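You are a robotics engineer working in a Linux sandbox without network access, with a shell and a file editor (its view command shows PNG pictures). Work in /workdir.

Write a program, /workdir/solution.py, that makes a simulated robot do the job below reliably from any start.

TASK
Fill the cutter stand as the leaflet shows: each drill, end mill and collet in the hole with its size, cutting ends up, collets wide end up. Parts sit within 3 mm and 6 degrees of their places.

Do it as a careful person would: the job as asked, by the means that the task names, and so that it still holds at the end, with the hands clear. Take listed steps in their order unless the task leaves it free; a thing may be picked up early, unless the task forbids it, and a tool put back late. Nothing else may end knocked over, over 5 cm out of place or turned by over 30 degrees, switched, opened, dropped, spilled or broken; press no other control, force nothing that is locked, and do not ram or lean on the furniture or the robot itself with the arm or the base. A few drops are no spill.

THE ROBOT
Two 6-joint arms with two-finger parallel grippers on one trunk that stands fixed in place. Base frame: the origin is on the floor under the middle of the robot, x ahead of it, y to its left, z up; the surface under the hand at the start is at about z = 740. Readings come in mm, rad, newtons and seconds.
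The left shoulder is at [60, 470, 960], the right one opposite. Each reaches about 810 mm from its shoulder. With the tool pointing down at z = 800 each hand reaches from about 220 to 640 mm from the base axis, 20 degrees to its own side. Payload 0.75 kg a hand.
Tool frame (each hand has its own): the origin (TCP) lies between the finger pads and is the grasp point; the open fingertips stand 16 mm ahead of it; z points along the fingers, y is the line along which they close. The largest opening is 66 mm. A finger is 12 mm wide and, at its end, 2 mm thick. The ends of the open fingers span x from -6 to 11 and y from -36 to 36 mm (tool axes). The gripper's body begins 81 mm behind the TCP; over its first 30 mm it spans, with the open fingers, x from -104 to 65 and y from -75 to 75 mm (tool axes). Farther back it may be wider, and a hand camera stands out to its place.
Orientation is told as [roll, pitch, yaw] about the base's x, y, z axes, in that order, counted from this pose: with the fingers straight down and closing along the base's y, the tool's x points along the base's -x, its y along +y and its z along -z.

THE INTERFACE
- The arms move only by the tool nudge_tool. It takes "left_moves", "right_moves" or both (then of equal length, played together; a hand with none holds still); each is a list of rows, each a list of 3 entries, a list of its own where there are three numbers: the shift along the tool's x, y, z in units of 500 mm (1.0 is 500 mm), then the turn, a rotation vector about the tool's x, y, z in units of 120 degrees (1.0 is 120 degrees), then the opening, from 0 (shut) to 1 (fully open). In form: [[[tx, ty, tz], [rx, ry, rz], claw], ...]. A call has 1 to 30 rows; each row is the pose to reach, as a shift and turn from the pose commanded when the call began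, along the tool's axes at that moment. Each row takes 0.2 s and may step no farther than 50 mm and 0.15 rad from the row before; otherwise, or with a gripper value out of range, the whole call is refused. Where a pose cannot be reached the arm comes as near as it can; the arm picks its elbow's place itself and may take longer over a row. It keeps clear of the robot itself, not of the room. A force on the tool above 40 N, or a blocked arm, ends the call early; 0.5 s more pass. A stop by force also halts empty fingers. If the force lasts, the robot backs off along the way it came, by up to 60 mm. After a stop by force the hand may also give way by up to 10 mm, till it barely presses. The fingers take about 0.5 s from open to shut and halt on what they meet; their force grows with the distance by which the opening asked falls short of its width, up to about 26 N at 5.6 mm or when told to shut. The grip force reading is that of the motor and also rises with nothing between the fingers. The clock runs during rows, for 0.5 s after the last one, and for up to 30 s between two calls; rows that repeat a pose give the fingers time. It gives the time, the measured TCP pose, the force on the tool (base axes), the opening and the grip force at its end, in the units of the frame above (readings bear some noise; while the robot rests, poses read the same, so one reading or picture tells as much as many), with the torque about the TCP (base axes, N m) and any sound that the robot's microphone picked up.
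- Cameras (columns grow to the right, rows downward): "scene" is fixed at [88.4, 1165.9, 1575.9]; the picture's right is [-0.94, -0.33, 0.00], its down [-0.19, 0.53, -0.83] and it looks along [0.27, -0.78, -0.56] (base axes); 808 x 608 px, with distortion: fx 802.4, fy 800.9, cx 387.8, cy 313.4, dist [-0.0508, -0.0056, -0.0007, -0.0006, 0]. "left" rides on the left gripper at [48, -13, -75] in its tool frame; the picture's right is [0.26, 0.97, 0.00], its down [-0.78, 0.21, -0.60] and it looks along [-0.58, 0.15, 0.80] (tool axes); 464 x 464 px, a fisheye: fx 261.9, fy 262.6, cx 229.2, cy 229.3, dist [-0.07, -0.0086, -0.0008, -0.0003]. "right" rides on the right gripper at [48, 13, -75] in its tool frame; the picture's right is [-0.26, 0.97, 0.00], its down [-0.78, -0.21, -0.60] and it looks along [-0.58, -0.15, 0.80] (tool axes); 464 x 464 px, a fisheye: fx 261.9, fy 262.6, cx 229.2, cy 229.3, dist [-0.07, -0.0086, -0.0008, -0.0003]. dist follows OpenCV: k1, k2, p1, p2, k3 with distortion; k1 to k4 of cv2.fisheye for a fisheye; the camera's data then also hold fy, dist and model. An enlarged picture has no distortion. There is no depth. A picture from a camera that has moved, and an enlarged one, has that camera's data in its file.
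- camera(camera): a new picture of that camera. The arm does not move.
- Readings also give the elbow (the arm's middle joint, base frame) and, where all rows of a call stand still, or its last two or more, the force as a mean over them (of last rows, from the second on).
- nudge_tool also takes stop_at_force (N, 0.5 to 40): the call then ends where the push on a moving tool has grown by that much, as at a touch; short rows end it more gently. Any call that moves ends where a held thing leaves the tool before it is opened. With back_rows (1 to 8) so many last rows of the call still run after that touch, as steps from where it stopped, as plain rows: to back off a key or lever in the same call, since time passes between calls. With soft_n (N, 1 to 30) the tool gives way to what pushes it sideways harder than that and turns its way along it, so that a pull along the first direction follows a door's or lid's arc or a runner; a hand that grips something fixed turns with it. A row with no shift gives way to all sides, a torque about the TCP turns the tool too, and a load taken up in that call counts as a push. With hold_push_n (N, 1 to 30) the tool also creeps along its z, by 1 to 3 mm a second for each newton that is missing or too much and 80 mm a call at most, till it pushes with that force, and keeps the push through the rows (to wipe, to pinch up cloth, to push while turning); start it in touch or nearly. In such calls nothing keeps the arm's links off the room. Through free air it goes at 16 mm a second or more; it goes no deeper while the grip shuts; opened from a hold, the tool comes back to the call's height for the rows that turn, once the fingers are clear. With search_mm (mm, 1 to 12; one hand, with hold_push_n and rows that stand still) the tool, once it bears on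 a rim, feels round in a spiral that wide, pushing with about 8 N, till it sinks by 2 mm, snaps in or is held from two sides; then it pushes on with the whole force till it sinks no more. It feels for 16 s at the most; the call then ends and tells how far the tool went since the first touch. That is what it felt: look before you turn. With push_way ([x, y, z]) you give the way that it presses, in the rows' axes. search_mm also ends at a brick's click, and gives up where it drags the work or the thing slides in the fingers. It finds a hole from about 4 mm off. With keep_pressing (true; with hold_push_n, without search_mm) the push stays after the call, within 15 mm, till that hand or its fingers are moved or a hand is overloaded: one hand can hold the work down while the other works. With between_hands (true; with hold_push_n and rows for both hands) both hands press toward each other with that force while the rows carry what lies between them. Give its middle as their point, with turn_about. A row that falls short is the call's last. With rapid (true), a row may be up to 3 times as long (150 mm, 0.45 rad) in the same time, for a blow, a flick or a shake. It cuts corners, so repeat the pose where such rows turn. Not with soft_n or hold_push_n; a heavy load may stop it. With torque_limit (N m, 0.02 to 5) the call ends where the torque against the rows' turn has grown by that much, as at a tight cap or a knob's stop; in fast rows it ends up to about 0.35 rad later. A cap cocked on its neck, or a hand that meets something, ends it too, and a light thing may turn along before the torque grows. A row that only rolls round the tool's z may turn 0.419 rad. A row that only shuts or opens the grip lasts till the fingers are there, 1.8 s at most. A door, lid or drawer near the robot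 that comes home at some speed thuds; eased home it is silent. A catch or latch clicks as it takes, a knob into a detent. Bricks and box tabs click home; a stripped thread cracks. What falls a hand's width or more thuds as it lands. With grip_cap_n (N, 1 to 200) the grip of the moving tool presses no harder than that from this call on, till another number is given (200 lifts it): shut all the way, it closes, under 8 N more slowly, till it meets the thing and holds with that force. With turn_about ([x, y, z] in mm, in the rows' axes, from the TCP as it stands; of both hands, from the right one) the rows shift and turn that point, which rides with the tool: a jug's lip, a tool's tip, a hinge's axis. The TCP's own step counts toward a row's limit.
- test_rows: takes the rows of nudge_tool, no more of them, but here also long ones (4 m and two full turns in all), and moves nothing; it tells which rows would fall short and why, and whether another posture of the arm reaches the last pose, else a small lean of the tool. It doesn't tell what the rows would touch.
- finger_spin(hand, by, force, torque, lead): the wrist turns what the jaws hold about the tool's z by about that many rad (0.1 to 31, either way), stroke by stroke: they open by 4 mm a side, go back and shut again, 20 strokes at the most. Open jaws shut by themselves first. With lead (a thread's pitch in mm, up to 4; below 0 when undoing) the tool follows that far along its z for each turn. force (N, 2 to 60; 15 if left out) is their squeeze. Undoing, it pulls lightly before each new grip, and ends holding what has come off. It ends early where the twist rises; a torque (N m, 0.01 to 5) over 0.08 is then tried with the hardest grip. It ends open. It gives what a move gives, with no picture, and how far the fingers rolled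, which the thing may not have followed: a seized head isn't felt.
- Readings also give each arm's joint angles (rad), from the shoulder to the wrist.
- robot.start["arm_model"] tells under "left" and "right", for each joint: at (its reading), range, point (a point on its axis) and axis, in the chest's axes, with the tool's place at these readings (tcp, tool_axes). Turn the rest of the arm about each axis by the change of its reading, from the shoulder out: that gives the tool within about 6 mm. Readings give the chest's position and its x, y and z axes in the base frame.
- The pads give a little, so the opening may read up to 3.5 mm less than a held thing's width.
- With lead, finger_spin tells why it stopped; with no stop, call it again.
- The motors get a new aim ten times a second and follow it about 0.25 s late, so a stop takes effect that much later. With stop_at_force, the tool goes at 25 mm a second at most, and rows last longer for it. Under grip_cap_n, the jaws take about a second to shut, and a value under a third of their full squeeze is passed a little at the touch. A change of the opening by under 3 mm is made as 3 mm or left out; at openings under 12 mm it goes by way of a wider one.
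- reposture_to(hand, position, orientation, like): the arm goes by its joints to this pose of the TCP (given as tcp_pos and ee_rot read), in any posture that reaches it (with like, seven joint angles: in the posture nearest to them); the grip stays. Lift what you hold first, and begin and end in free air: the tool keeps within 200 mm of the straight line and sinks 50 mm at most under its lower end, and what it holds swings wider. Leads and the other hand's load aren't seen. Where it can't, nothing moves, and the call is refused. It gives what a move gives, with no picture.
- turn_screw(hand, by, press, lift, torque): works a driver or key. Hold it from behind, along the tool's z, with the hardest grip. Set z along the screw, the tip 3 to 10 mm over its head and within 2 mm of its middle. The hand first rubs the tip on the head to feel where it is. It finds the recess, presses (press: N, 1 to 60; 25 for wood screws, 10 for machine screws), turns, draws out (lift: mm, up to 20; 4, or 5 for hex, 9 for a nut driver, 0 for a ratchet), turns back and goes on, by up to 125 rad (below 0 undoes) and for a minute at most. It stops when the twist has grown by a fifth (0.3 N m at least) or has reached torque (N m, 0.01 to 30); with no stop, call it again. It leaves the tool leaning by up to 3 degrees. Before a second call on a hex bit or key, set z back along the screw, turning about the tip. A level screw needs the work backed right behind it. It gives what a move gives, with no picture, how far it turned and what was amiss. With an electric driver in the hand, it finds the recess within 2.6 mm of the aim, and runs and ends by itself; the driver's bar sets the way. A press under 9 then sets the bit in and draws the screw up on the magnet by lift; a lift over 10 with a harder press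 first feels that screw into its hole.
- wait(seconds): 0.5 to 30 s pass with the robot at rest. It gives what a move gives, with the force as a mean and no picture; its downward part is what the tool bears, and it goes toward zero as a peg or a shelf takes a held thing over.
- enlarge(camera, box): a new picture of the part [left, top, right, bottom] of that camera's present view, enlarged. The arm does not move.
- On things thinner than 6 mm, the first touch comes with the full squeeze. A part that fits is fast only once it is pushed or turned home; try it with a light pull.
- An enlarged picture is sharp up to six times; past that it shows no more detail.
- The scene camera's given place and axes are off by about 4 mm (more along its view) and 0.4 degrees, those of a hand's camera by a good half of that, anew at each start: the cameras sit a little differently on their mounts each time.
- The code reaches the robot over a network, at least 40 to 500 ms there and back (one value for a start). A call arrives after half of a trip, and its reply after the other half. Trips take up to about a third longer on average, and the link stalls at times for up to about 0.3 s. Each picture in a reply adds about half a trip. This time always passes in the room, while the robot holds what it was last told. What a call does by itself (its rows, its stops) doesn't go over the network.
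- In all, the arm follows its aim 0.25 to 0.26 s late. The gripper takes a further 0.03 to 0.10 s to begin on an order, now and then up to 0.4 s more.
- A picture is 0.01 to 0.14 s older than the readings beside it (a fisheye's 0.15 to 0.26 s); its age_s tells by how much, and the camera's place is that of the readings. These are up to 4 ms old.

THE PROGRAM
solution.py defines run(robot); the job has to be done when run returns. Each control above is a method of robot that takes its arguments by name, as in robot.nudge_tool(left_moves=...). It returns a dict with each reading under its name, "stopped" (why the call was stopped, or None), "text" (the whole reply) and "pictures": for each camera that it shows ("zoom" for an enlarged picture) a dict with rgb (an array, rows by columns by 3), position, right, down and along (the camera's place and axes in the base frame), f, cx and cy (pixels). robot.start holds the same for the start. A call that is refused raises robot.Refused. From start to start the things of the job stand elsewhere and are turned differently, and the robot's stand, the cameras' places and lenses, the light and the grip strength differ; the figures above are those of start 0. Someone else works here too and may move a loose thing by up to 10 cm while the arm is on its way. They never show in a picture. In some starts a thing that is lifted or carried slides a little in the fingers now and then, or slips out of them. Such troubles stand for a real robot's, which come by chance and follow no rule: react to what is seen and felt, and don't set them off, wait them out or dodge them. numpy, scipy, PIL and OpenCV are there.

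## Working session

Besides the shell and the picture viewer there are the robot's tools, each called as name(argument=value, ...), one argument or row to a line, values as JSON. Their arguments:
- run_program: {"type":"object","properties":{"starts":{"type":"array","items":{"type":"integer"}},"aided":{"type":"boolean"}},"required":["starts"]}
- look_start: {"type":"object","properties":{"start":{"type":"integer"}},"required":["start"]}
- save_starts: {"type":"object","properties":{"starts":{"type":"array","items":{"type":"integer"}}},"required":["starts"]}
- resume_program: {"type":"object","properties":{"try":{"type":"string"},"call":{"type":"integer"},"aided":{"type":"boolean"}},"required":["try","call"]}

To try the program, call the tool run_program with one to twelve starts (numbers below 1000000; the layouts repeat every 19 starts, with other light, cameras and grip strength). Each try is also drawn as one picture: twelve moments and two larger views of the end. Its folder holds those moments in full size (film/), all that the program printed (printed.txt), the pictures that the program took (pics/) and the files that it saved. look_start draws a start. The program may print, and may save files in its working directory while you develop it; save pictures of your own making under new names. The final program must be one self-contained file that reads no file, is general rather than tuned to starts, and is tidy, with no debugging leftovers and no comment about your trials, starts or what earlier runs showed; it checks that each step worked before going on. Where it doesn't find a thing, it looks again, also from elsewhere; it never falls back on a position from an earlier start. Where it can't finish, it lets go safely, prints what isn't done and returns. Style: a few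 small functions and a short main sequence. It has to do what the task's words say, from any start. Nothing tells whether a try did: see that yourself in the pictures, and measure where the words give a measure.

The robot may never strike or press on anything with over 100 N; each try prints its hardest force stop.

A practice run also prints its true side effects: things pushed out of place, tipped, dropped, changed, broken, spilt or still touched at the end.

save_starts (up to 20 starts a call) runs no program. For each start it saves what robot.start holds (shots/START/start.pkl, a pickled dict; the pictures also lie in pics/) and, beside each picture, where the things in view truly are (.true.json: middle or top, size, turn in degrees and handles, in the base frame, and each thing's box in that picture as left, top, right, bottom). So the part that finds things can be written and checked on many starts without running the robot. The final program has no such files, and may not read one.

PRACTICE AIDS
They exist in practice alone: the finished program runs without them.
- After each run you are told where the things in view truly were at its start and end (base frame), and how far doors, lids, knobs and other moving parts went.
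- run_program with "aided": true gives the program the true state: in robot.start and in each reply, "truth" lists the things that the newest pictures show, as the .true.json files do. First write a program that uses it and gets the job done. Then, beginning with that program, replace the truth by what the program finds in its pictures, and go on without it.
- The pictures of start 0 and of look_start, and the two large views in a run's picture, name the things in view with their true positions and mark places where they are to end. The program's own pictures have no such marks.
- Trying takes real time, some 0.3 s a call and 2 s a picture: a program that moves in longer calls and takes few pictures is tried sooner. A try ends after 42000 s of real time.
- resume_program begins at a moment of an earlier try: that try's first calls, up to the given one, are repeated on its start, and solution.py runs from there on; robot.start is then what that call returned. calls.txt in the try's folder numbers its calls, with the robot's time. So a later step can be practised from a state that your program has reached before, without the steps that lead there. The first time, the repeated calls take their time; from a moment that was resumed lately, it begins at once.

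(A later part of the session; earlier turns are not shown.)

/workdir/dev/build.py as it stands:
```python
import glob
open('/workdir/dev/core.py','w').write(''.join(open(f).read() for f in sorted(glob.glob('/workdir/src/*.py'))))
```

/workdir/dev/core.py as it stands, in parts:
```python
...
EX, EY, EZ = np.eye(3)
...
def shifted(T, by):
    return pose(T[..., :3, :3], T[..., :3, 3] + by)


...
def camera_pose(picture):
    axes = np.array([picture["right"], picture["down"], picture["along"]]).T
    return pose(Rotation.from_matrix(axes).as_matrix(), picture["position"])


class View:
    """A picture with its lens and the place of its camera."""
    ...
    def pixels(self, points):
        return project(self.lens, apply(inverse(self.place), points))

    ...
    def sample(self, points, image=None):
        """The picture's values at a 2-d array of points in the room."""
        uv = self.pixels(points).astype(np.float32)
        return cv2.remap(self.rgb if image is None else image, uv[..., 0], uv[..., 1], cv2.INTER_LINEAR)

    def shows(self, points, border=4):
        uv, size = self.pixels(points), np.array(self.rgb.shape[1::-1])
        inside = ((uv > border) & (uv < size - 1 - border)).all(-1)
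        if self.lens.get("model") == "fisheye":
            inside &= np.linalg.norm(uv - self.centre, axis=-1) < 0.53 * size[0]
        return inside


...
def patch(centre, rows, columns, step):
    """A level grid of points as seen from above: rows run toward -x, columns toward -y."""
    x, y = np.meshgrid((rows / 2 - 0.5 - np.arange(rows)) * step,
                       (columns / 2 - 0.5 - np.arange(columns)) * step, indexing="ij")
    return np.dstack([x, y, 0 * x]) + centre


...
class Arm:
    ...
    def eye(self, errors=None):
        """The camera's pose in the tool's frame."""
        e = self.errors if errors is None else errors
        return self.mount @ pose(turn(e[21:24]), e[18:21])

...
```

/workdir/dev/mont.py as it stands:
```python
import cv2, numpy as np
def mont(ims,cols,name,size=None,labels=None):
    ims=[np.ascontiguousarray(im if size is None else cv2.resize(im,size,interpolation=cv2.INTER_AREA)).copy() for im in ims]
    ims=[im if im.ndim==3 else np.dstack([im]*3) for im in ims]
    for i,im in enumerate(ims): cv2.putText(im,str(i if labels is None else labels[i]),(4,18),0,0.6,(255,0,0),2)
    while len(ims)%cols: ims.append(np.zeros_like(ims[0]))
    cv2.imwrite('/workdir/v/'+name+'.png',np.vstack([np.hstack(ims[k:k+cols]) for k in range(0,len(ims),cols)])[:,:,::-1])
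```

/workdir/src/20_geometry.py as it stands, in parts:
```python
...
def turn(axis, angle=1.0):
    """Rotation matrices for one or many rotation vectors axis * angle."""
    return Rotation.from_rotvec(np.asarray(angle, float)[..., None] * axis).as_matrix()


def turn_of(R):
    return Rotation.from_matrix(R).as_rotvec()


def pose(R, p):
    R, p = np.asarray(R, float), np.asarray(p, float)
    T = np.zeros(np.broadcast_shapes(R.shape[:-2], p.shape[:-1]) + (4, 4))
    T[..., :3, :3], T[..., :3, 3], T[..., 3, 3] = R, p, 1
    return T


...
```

View /workdir/v/a.png

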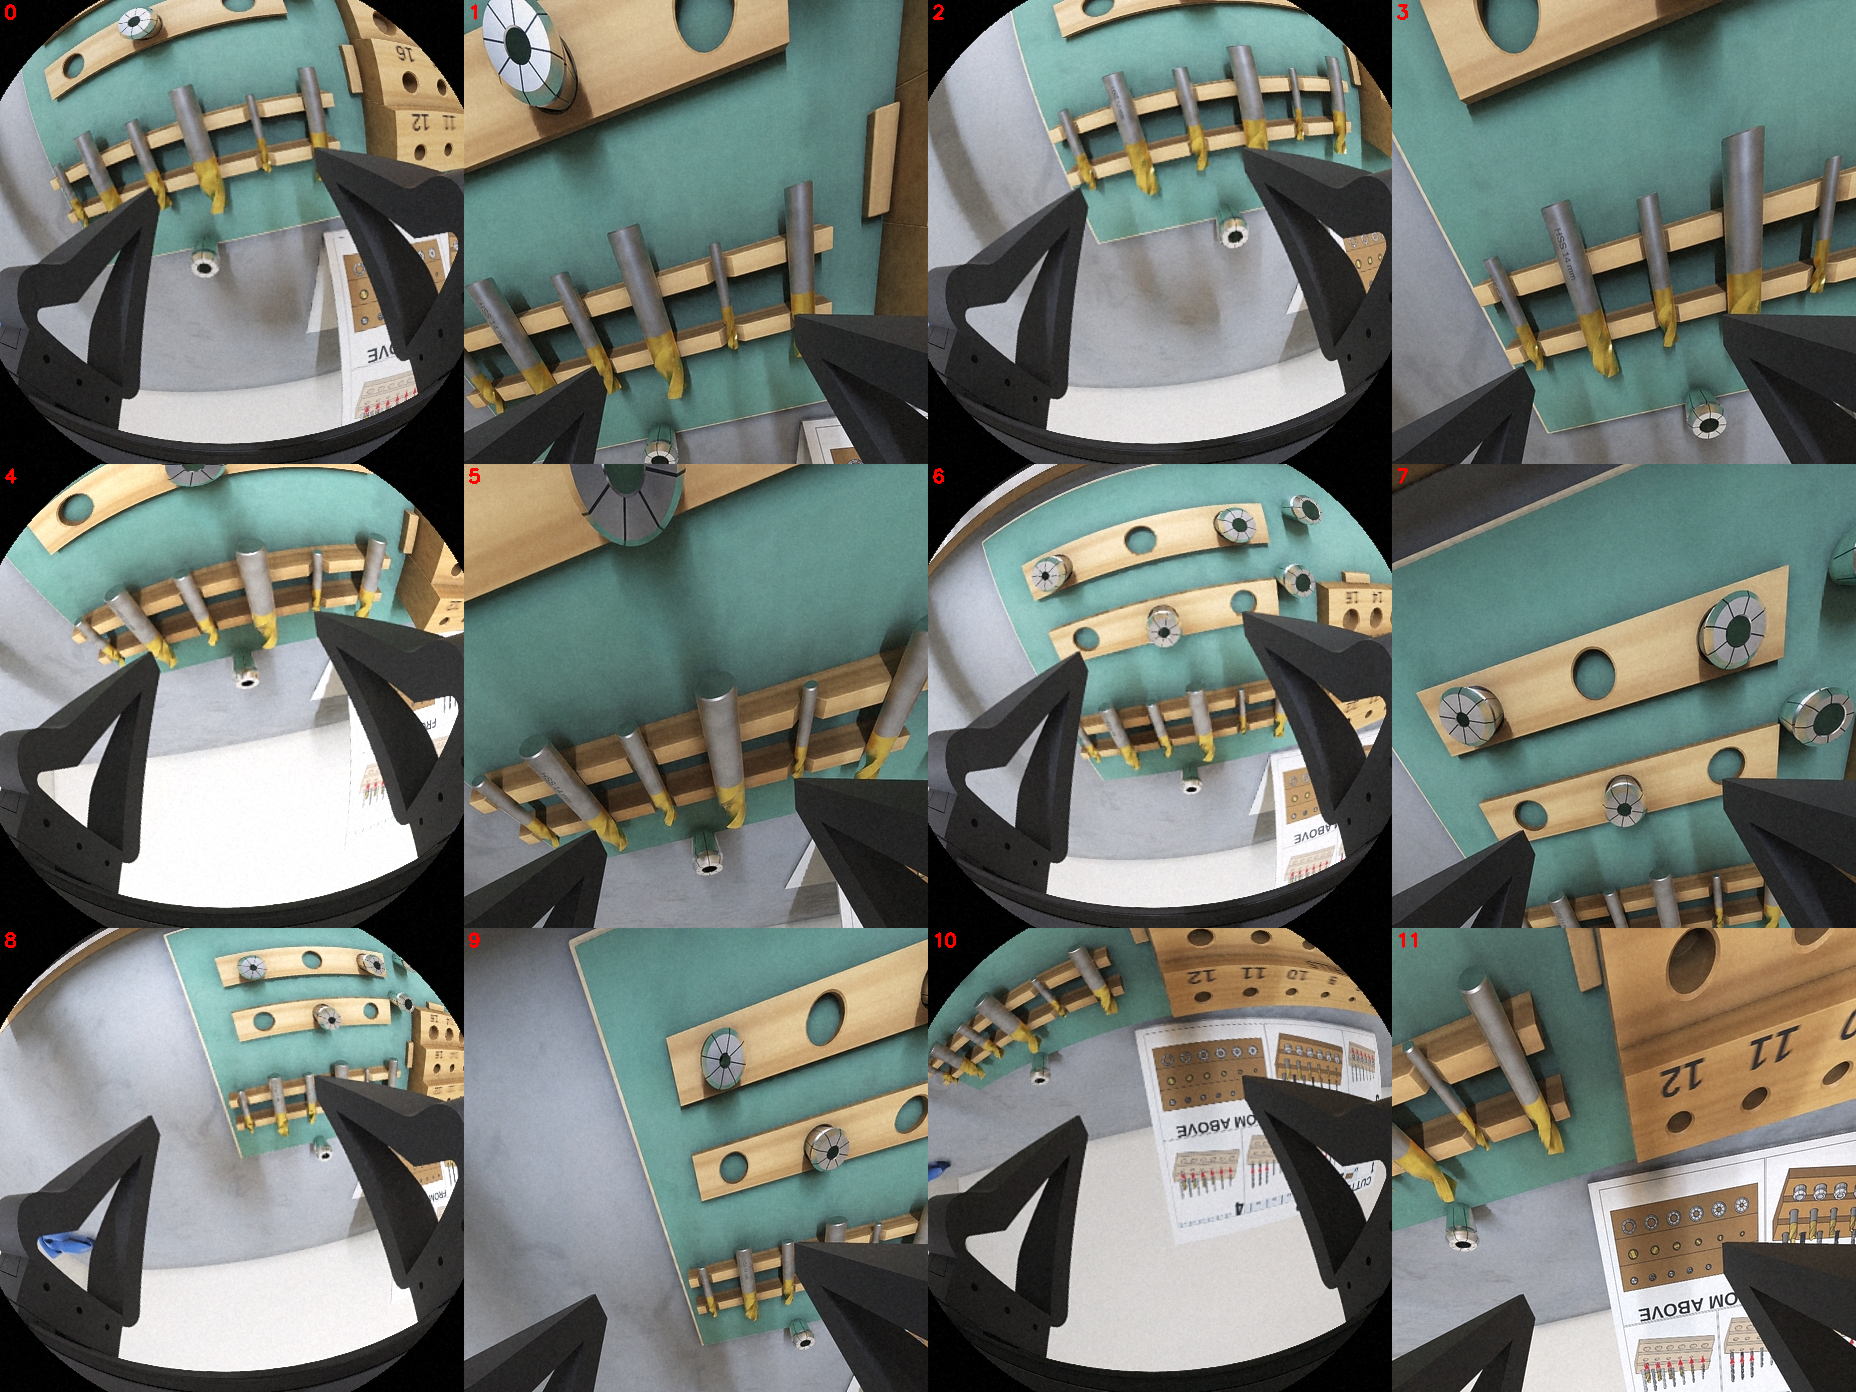

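View /workdir/v/b.png

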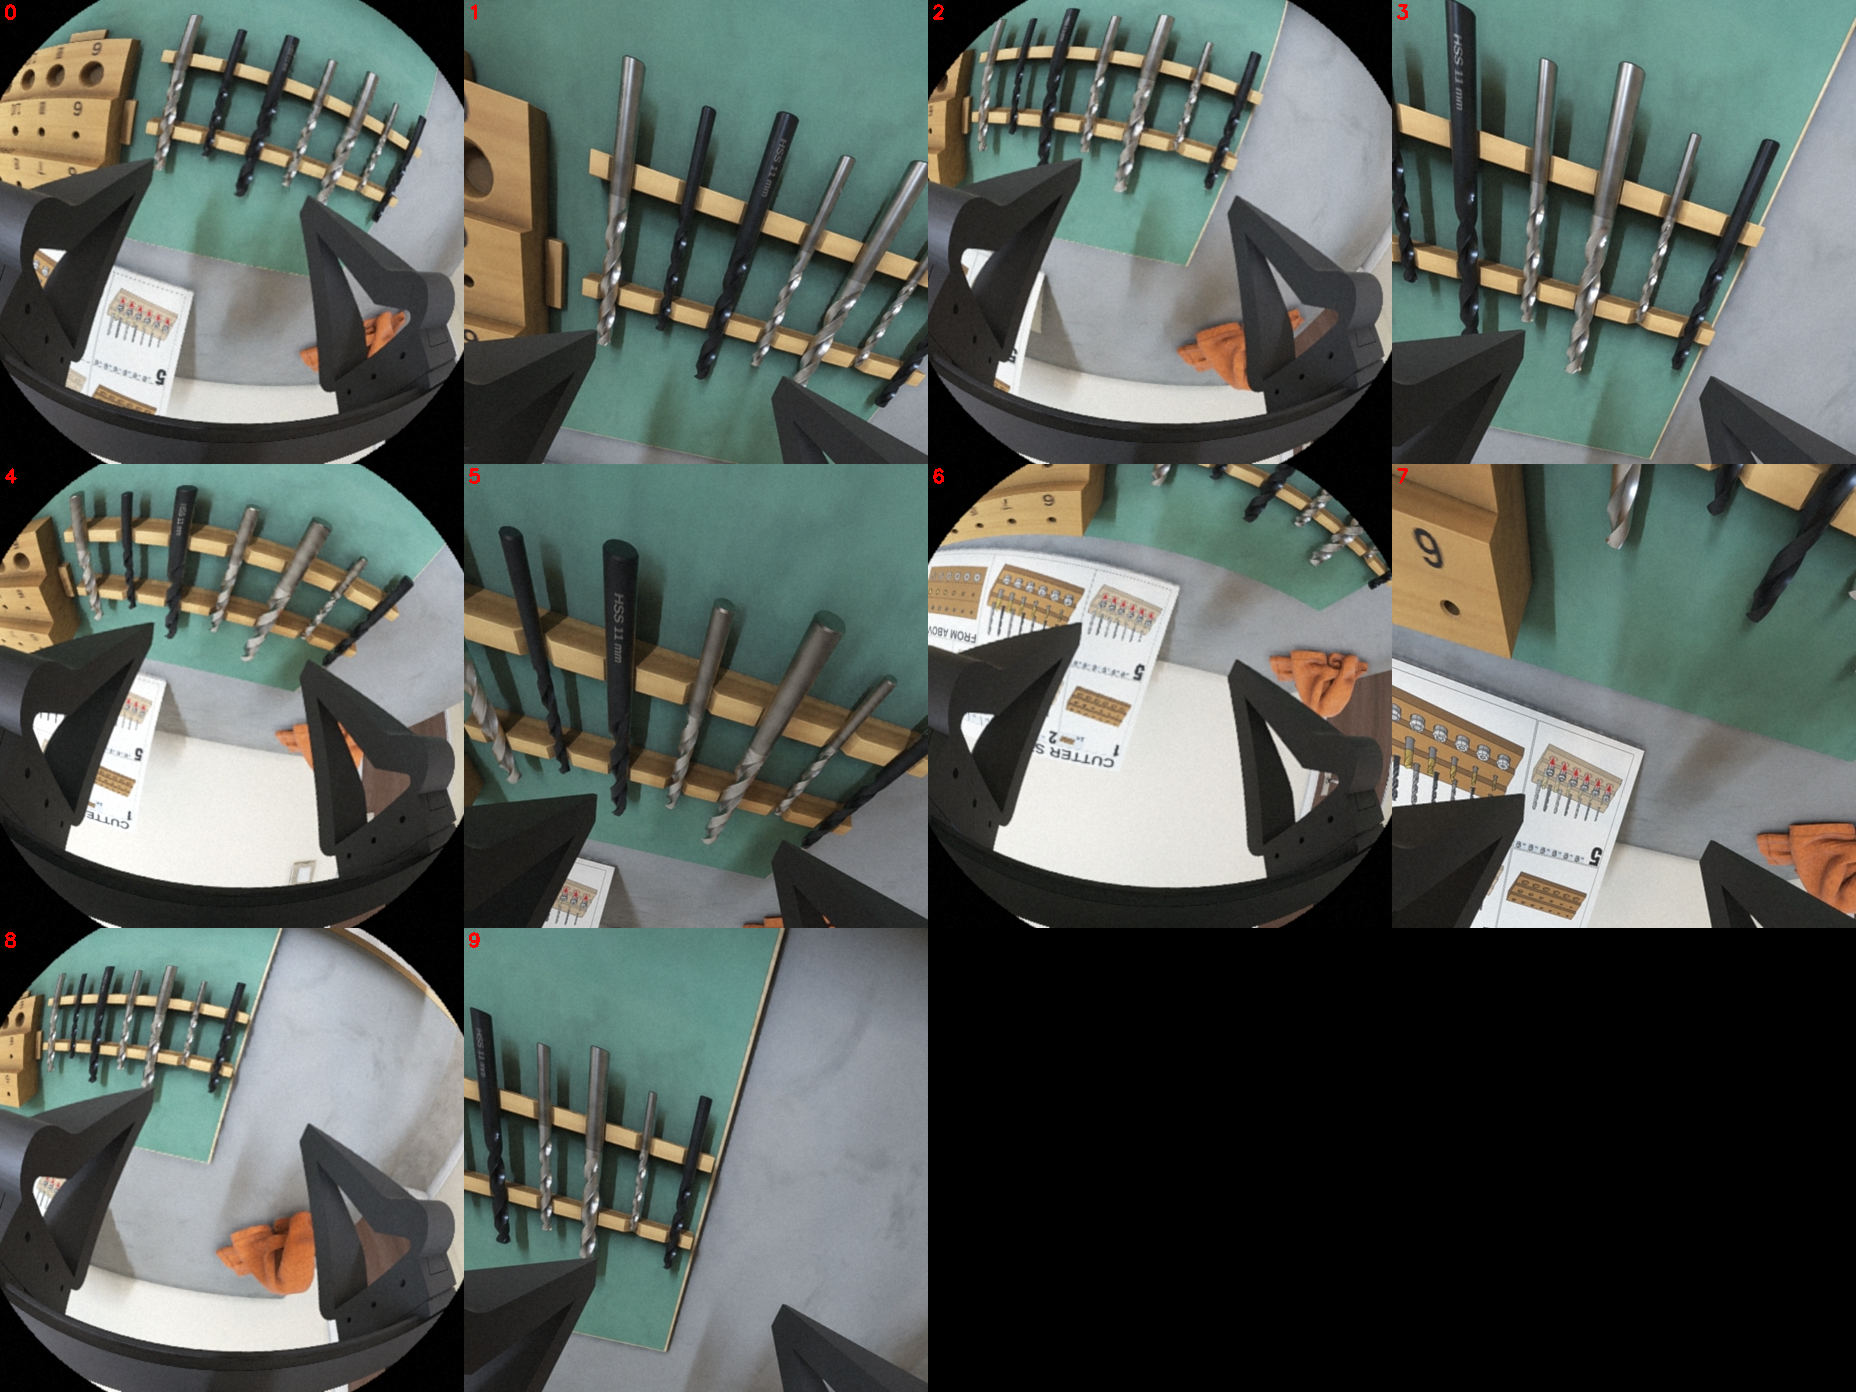

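View /workdir/start0/pics/000_scene.png

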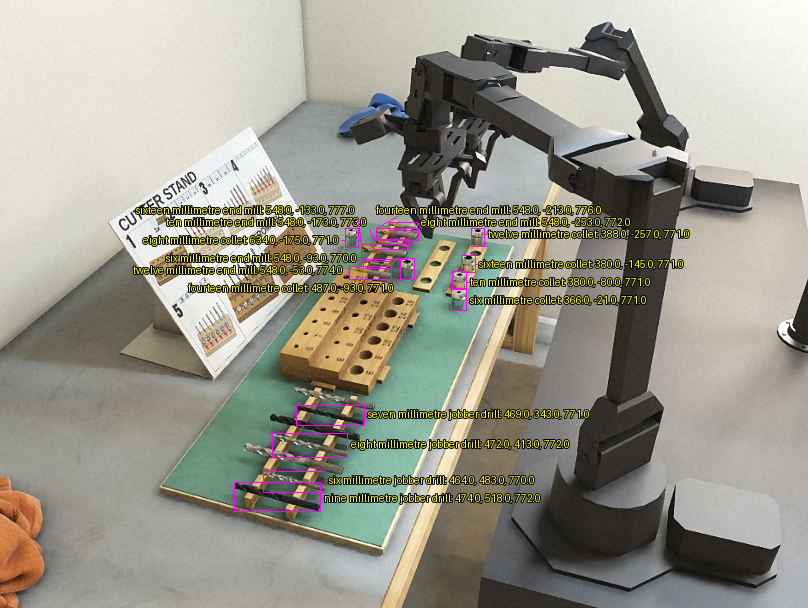

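```bash
cd /workdir; cat >> dev/mont.py <<'E'
def ortho(view,x0,x1,y0,y1,z,step=0.5,grid=20):
    from core import patch
    g=patch([(x0+x1)/2,(y0+y1)/2,z],int((x1-x0)/step),int((y1-y0)/step),step)
    im=(view.sample(g)*view.shows(g)[...,None]).astype(np.uint8).copy()
    if grid:
        ov=im.copy()
        for x in np.arange(np.ceil(x0/grid)*grid,x1,grid):
            r=int(round((x1-x)/step-.5)); cv2.line(ov,(0,r),(im.shape[1],r),(255,0,255),1); cv2.putText(im,'%d'%x,(0,r-2),0,.4,(255,255,0)); cv2.putText(ov,'%d'%x,(0,r-2),0,.4,(255,255,0))
        for y in np.arange(np.ceil(y0/grid)*grid,y1,grid):
            c=int(round((y1-y)/step-.5)); cv2.line(ov,(c,0),(c,im.shape[0]),(255,0,255),1); cv2.putText(im,'%d'%y,(c+1,im.shape[0]-4),0,.35,(255,255,0)); cv2.putText(ov,'%d'%y,(c+1,im.shape[0]-4),0,.35,(255,255,0))
        im=cv2.addWeighted(im,.7,ov,.3,0)
    return im
E
cat > dev/l6.py <<'E'
import sys; sys.path.insert(0,'/workdir/dev')
from core import *; from mont import *; import pickle
L=pickle.load(open('runs/006_start9/log.pkl','rb'))
N=[n for n in L['notes'] if 'pic' in n]
V=[View(n['pic'],n['place']) for n in N]
mont([ortho(V[i],-180,150,-440,-110,z,.4) for i,z in ((6,0),(8,0),(0,18),(2,18))],2,'a')
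mont([ortho(V[i],-180,150,110,440,z,.4) for i,z in ((20,0),(16,18),(12,18),(14,18))],2,'b')
E
python3 dev/l6.py
```

```text
(no output)
```

View /workdir/v/a.png

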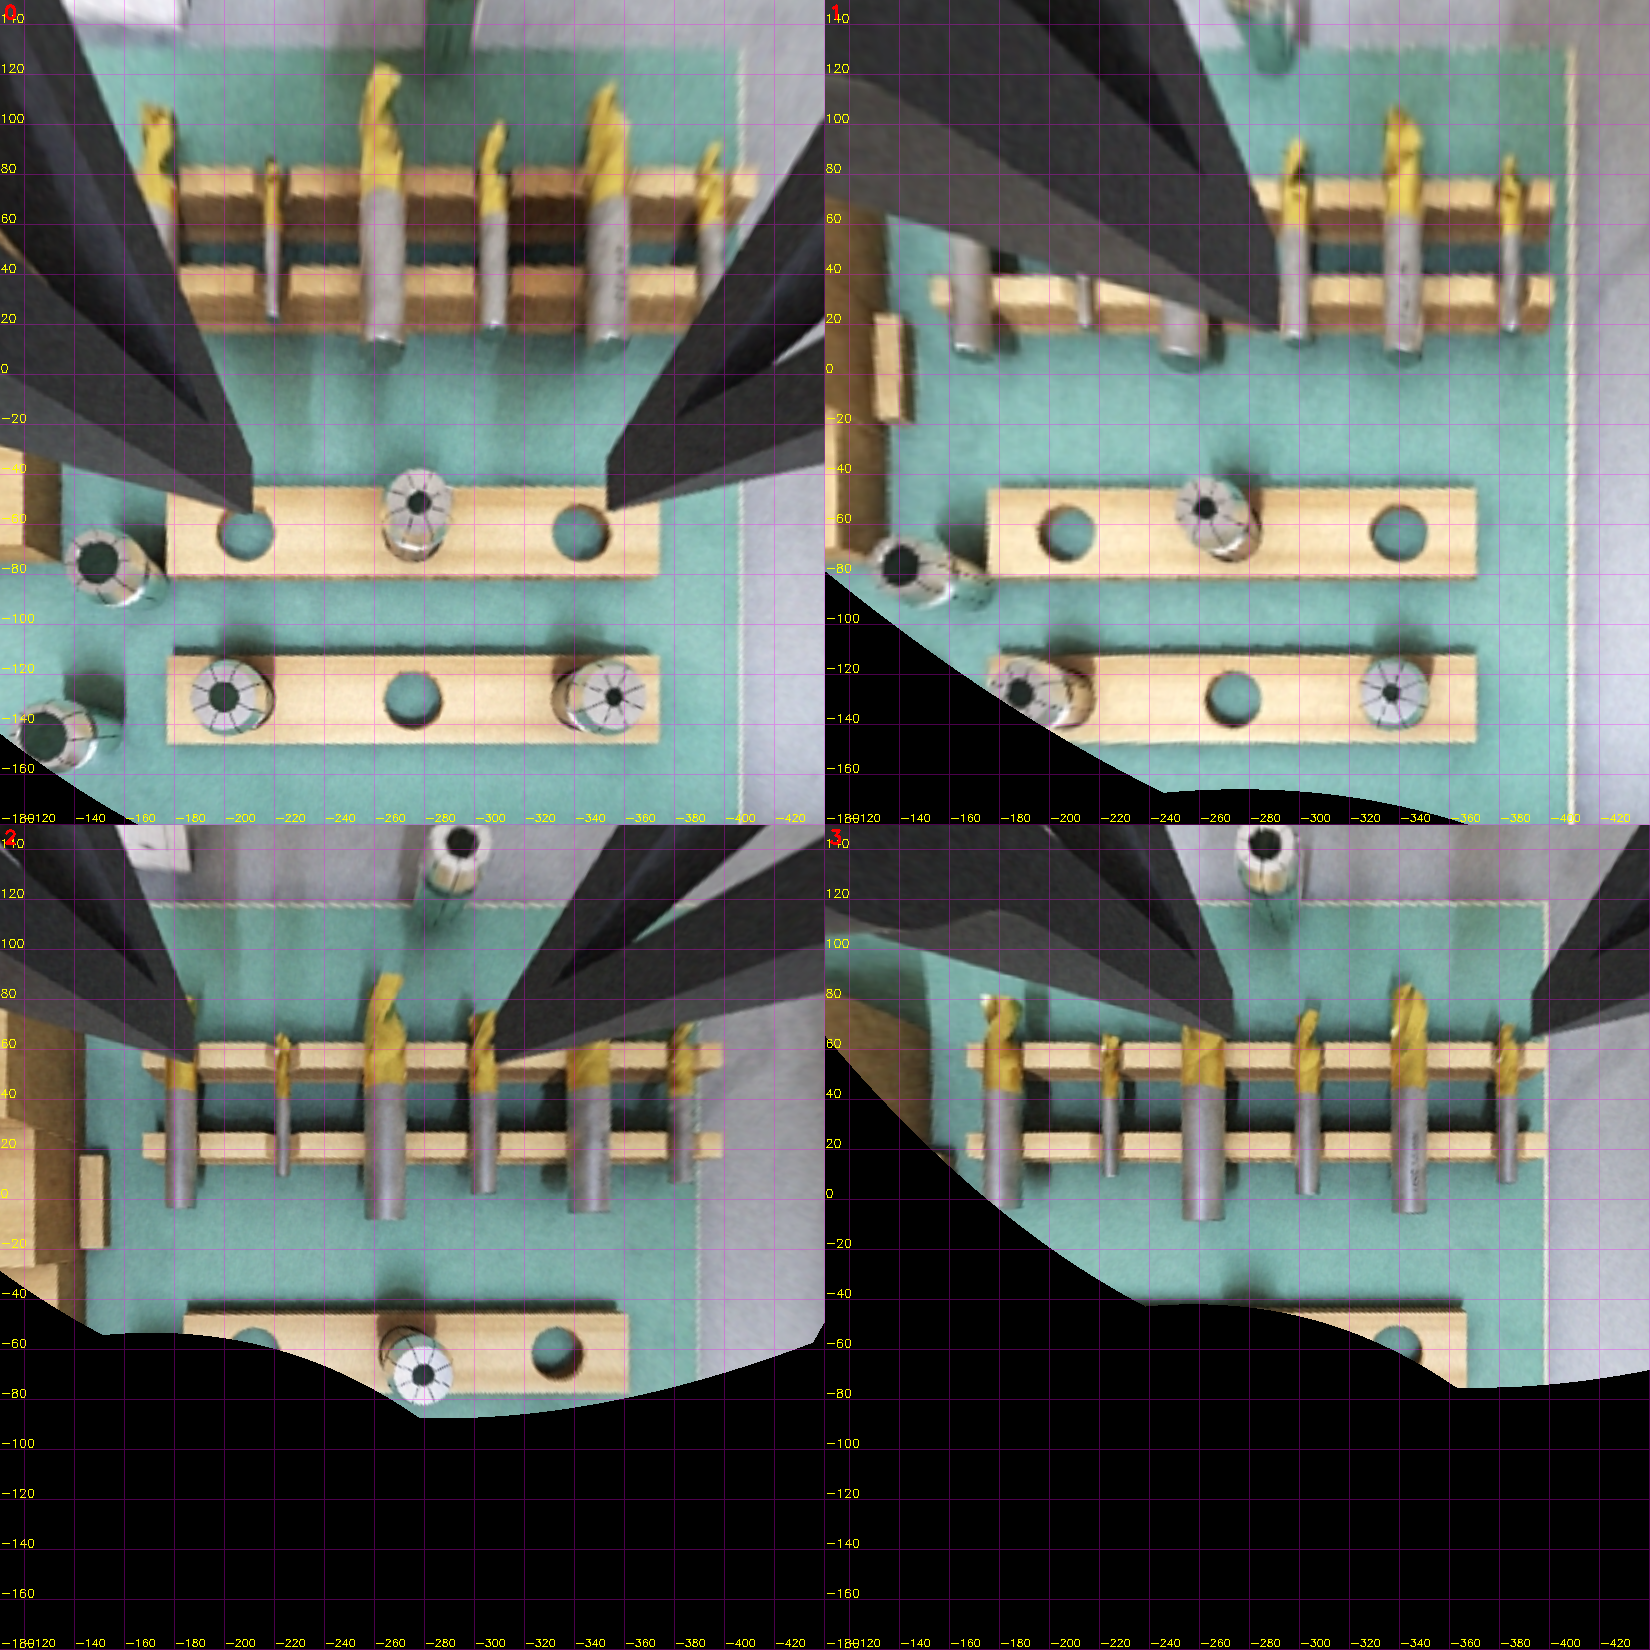

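View /workdir/v/b.png

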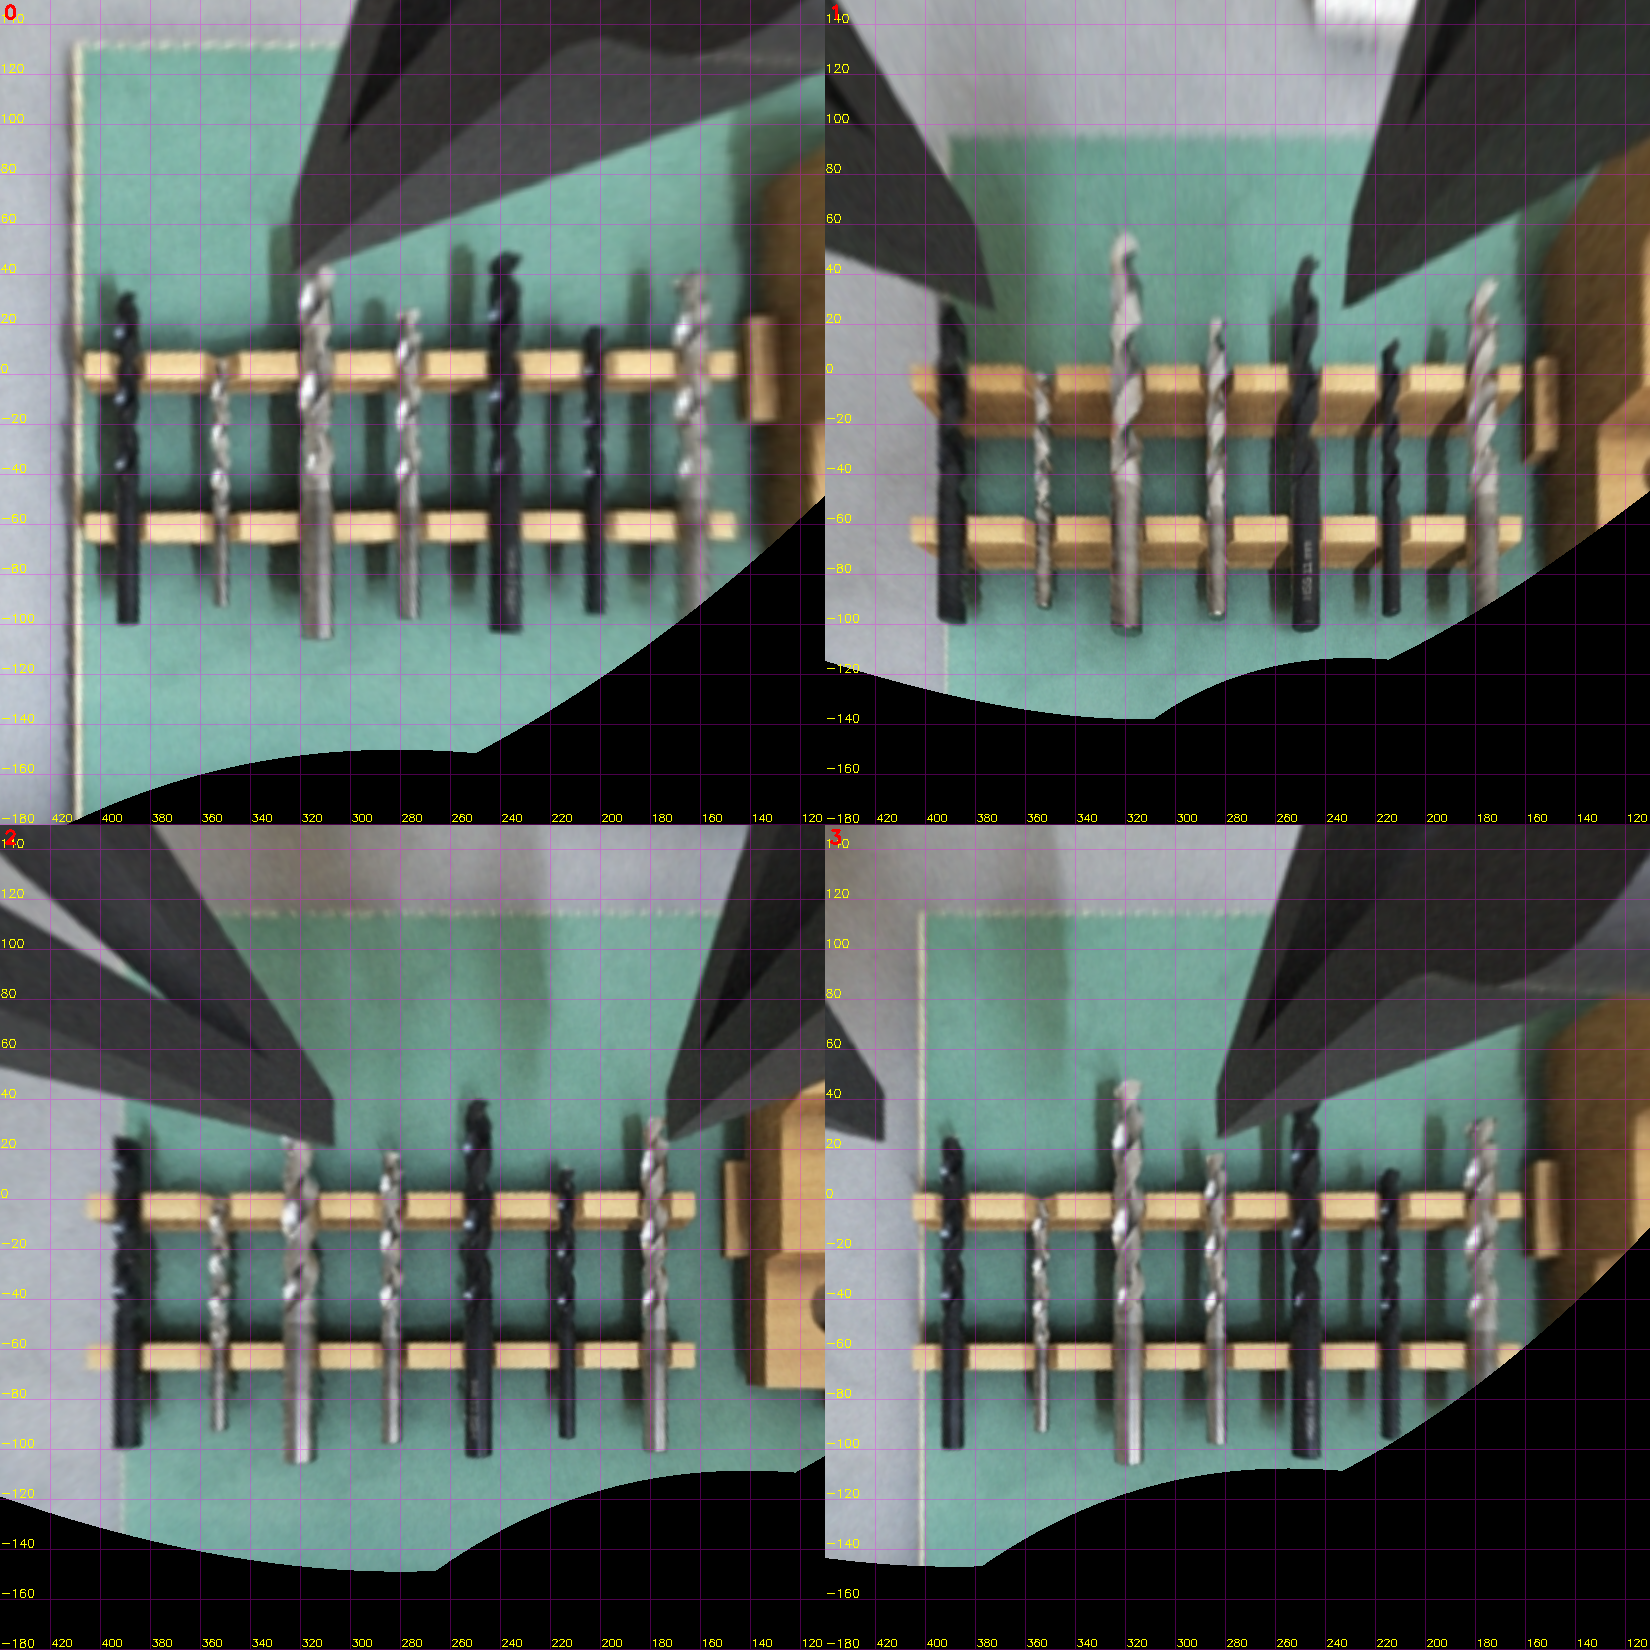

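```bash
cd /workdir; cat > dev/shots.py <<'E'
import sys; sys.path.insert(0,'/workdir/dev')
from core import *; from mont import *; import pickle,json,glob
O=[(548,-53),(498,-153),(448,-3),(498,-153),(448,-103),(548,-103),(448,-53),(548,-153),(498,-203),(448,-153),(548,-153),(498,-103),(498,-53),(498,-53),(598,-53),(498,-103),(548,-153),(498,-203),(548,-103)]
def stand(k): return np.array([O[k%19][0]-39,O[k%19][1]+183,754.])
def start(k): return pickle.load(open(f'/workdir/shots/{k}/start.pkl','rb'))
def truth(k):
    T={}
    for f in glob.glob(f'/workdir/shots/{k}/**/*.true.json',recursive=True):
        j=json.load(open(f)); j=j if isinstance(j,list) else j.get('things',j)
        for t in j: T[t['name']]=t
    return T
def scene(k):
    p=start(k)['pictures']['scene']; return View(p,shifted(camera_pose(p),-stand(k)))
def box_lines(lo,hi):
    c=np.array([[x,y,z] for x in (lo[0],hi[0]) for y in (lo[1],hi[1]) for z in (lo[2],hi[2])],float)
    return [(c[i],c[j]) for i in range(8) for j in range(i) if bin(i^j).count('1')==1]
def draw(view,lines,col=(255,0,255),im=None):
    im=view.rgb.astype(np.uint8).copy() if im is None else im
    for a,b in lines:
        P=np.linspace(a,b,12); uv=view.pixels(P); ok=view.shows(P,-50)
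        if ok.sum()>1: cv2.polylines(im,[(uv[ok]*8).astype(np.int32)],False,col,1,cv2.LINE_AA,3)
    return im
E
cat > dev/t1.py <<'E'
from shots import *
v=scene(0)
def ray(v,uv):
    xy=cv2.undistortPoints(np.array(uv,float).reshape(-1,1,2),np.array([[v.focal[0],0,v.centre[0]],[0,v.focal[1],v.centre[1]],[0,0,1]]),np.array(v.lens['dist'])).ravel()
    return v.place[:3,:3]@np.append(xy,1)
o=v.place[:3,3]; d=ray(v,(213,378)); p=o+d*(-14-o[2])/d[2]; print(p)
d=ray(v,(105,215)); q=o+d*(p[1]-o[1])/d[1]; print(q)
d=ray(v,(249,127)); r=o+d*(q[2]-o[2])/d[2]; print(r)
ims=[]
for k in (0,2,4,8,9,14):
    v=scene(k); L=[]
    for lo,hi in [((-190,-405,-14),(130,407,0)),((-75,-135,0),(75,135,22)),((16.5,-399,0),(62.5,-167,18)),((-67.5,162,0),(2.5,405,18)),((-146,-372,0),(-47,-179,7))]: L+=box_lines(lo,hi)
    s=np.array([p[0],r[1],p[2]]); L+=[(p,q),(q,r),(r,s),(s,p)]
    ims.append(draw(v,L))
mont(ims,2,'a',(808,608))
E
cd dev; python3 t1.py
```

```text
[196.64327537 156.81701364 -14.        ]
[344.82296986 156.81701364 263.2566949 ]
[ 306.07717348 -237.38985258  263.2566949 ]
```

View /workdir/v/a.png

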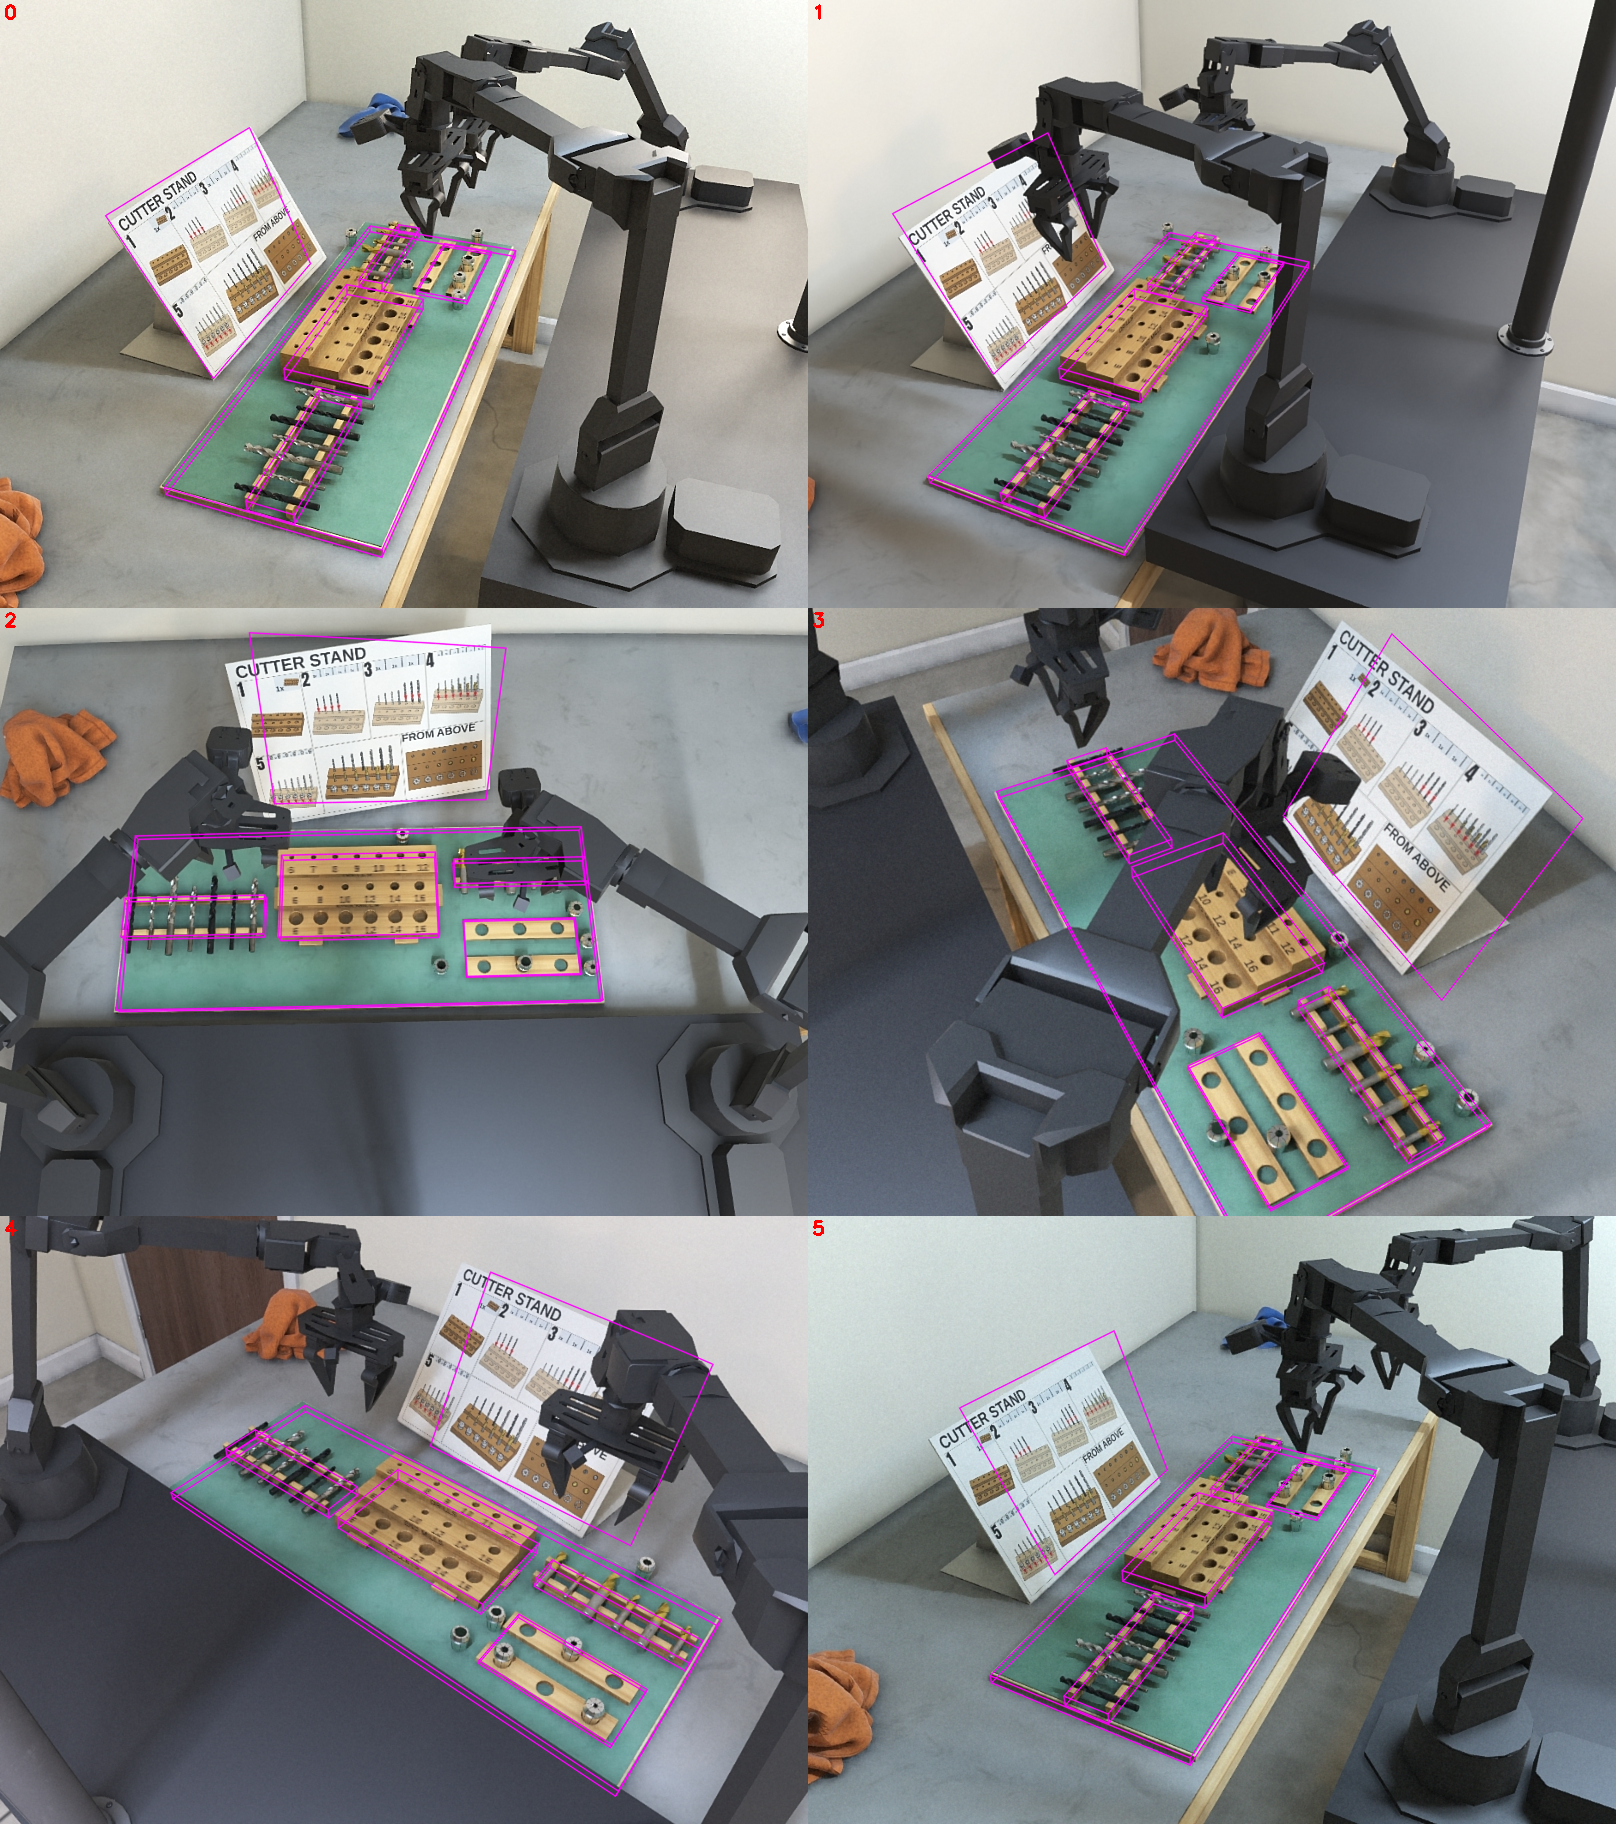

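```bash
cd /workdir; cat > src/10_head.py <<'E'
"""Fill the cutter stand as its leaflet shows: drills, then end mills, then collets.

Lengths are in mm. Places are told in the stand's frame: its origin is under the stand's middle,
on the mat, with x toward the drills' row, y toward the small sizes and z up.
"""
import functools
from dataclasses import dataclass

import cv2
import numpy as np
from scipy.optimize import least_squares
from scipy.spatial.transform import Rotation

MAX_OPENING = 66.0
MAT_HEIGHT = 754.0

# The parts, named by kind and size, and the stand's holes
DRILL, MILL, COLLET = "drill", "end mill", "collet"
HOLES = {**{(DRILL, 6 + i): np.array([57.0, 111 - 37 * i, 50]) for i in range(7)},
         **{(MILL, 6 + 2 * i): np.array([7.0, 105 - 42 * i, 36]) for i in range(6)},
         **{(COLLET, 6 + 2 * i): np.array([-43.0, 105 - 42 * i, 22]) for i in range(6)}}
HOLE_DEPTH = {DRILL: 28.0, MILL: 20.0, COLLET: 15.0}
LENGTHS = dict(zip(HOLES, [93, 109, 117, 125, 133, 142, 151, 57, 63, 72, 83, 87, 92] + [34] * 6))
COLLET_RADIUS = 13.0
LABEL_OFFSET = np.array([-23.0, 0, 0])

# The board and what is fixed to it, as boxes (lowest corner, highest corner)
MAT = np.array([[-190, -405, -14], [130, 407, 0]], float)
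STEPS = np.array([[[x, -135, 0], [x + 50, 135, top]] for x, top in ((-75, 22), (-25, 36), (25, 50))], float)
RAILS = {DRILL: np.array([[[x - 5, 162, 0], [x + 5, 405, 18]] for x in (-62.5, -2.5)]),
         MILL: np.array([[[x - 5, -399, 0], [x + 5, -167, 18]] for x in (21.5, 57.5)])}
TRAYS = np.array([[[x - 18, -372, 0], [x + 18, -179, 7]] for x in (-129, -64)], float)
CLEATS = np.array([[[-20, y - 5, 0], [20, y + 5, 10]] for y in (-141, 141)]
                  + [[[-86, y - 20, 0], [-76, y + 20, 10]] for y in (-75, 75)], float)
WOOD = np.vstack([STEPS, *RAILS.values(), TRAYS, CLEATS])
E
cat > src/32_board.py <<'E'


# ---------------------------------------------------------------- finding the board

def greenness(rgb):
    """About 1 on the mat, 0 on grey things and -1 on wood."""
    return (rgb[..., 1] - rgb[..., 0]) / (rgb[..., 1] + rgb[..., 0] + 12) / 0.14


def within(points, boxes, margin=0.0):
    """Whether points lie over any of the boxes."""
    xy, boxes = points[..., None, :2], np.reshape(boxes, (-1, 2, 3))
    return ((xy > boxes[:, 0, :2] - margin) & (xy < boxes[:, 1, :2] + margin)).all(-1).any(-1)


def find_board(view):
    """The stand's rough pose in the view's frame, from the mat's outline and the wood on it, and a score."""
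    step, top = 5.0, STEPS[1, 1, 2]
    room = patch([520, 50, MAT_HEIGHT], 340, 380, step)
    low, high = (np.clip(greenness(view.sample(grid)), -1, 1) * view.shows(grid) for grid in (room, room + top * EZ))
    green, wood = np.float32(low > 0.45), np.float32(high < -0.45)
    best = (0, np.eye(4))
    for yaw in np.radians(np.arange(-45, 46, 1.5)):
        grid = patch([0, 0, 0], 181, 201, step) @ turn(EZ, yaw)
        mat = within(grid, MAT) & ~within(grid, WOOD)
        score = (cv2.matchTemplate(green, np.float32(mat * 2 - 1), cv2.TM_CCORR)
                 + cv2.matchTemplate(wood, np.float32(within(grid, STEPS)), cv2.TM_CCORR)) / mat.sum()
        i, j = np.unravel_index(score.argmax(), score.shape)
        best = max(best, (score[i, j], pose(turn(EZ, yaw), room[i + 90, j + 100])), key=lambda b: b[0])
    return best[1], best[0]
E
python3 dev/build.py; cd dev; cat > t2.py <<'E'
from shots import *
import time
np.set_printoptions(precision=1,suppress=True)
for k in range(19):
    p=start(k)['pictures']['scene']; t=time.time(); T,s=find_board(View(p,camera_pose(p)))
    print(k,T[:3,3]-stand(k),np.degrees(turn_of(T[:3,:3])[2]).round(1),round(s,2),round(time.time()-t,1))
E
python3 t2.py
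```

```text
0 [ 8.5 -7.5  0. ] 1.5 0.91 1.6
1 [ 8.5 -7.5  0. ] 0.0 0.64 1.6
2 [-1.5  2.5  0. ] -1.5 0.87 1.6
3 [ 8.5 -2.5  0. ] 1.5 0.73 1.7
4 [ 3.5 -2.5  0. ] -1.5 0.85 1.6
5 [8.5 7.5 0. ] 0.0 0.95 1.7
6 [ 18.5 -12.5   0. ] 1.5 0.82 1.7
7 [13.5  7.5  0. ] 1.5 0.82 1.7
8 [-1.5  2.5  0. ] 0.0 0.59 1.7
9 [8.5 7.5 0. ] -1.5 0.88 1.7
10 [ 3.5 12.5  0. ] 1.5 0.67 1.7
11 [-6.5 -7.5  0. ] 1.5 0.87 1.7
12 [3.5 2.5 0. ] 0.0 0.93 1.6
13 [ 3.5 -7.5  0. ] -1.5 0.86 1.6
14 [  3.5 -12.5   0. ] 1.5 0.73 1.5
15 [18.5  2.5  0. ] 1.5 0.67 1.6
16 [8.5 2.5 0. ] -1.5 0.88 1.5
17 [ 8.5 -2.5  0. ] 1.5 0.71 1.6
18 [  8.5 -12.5   0. ] -1.5 0.54 1.6
```

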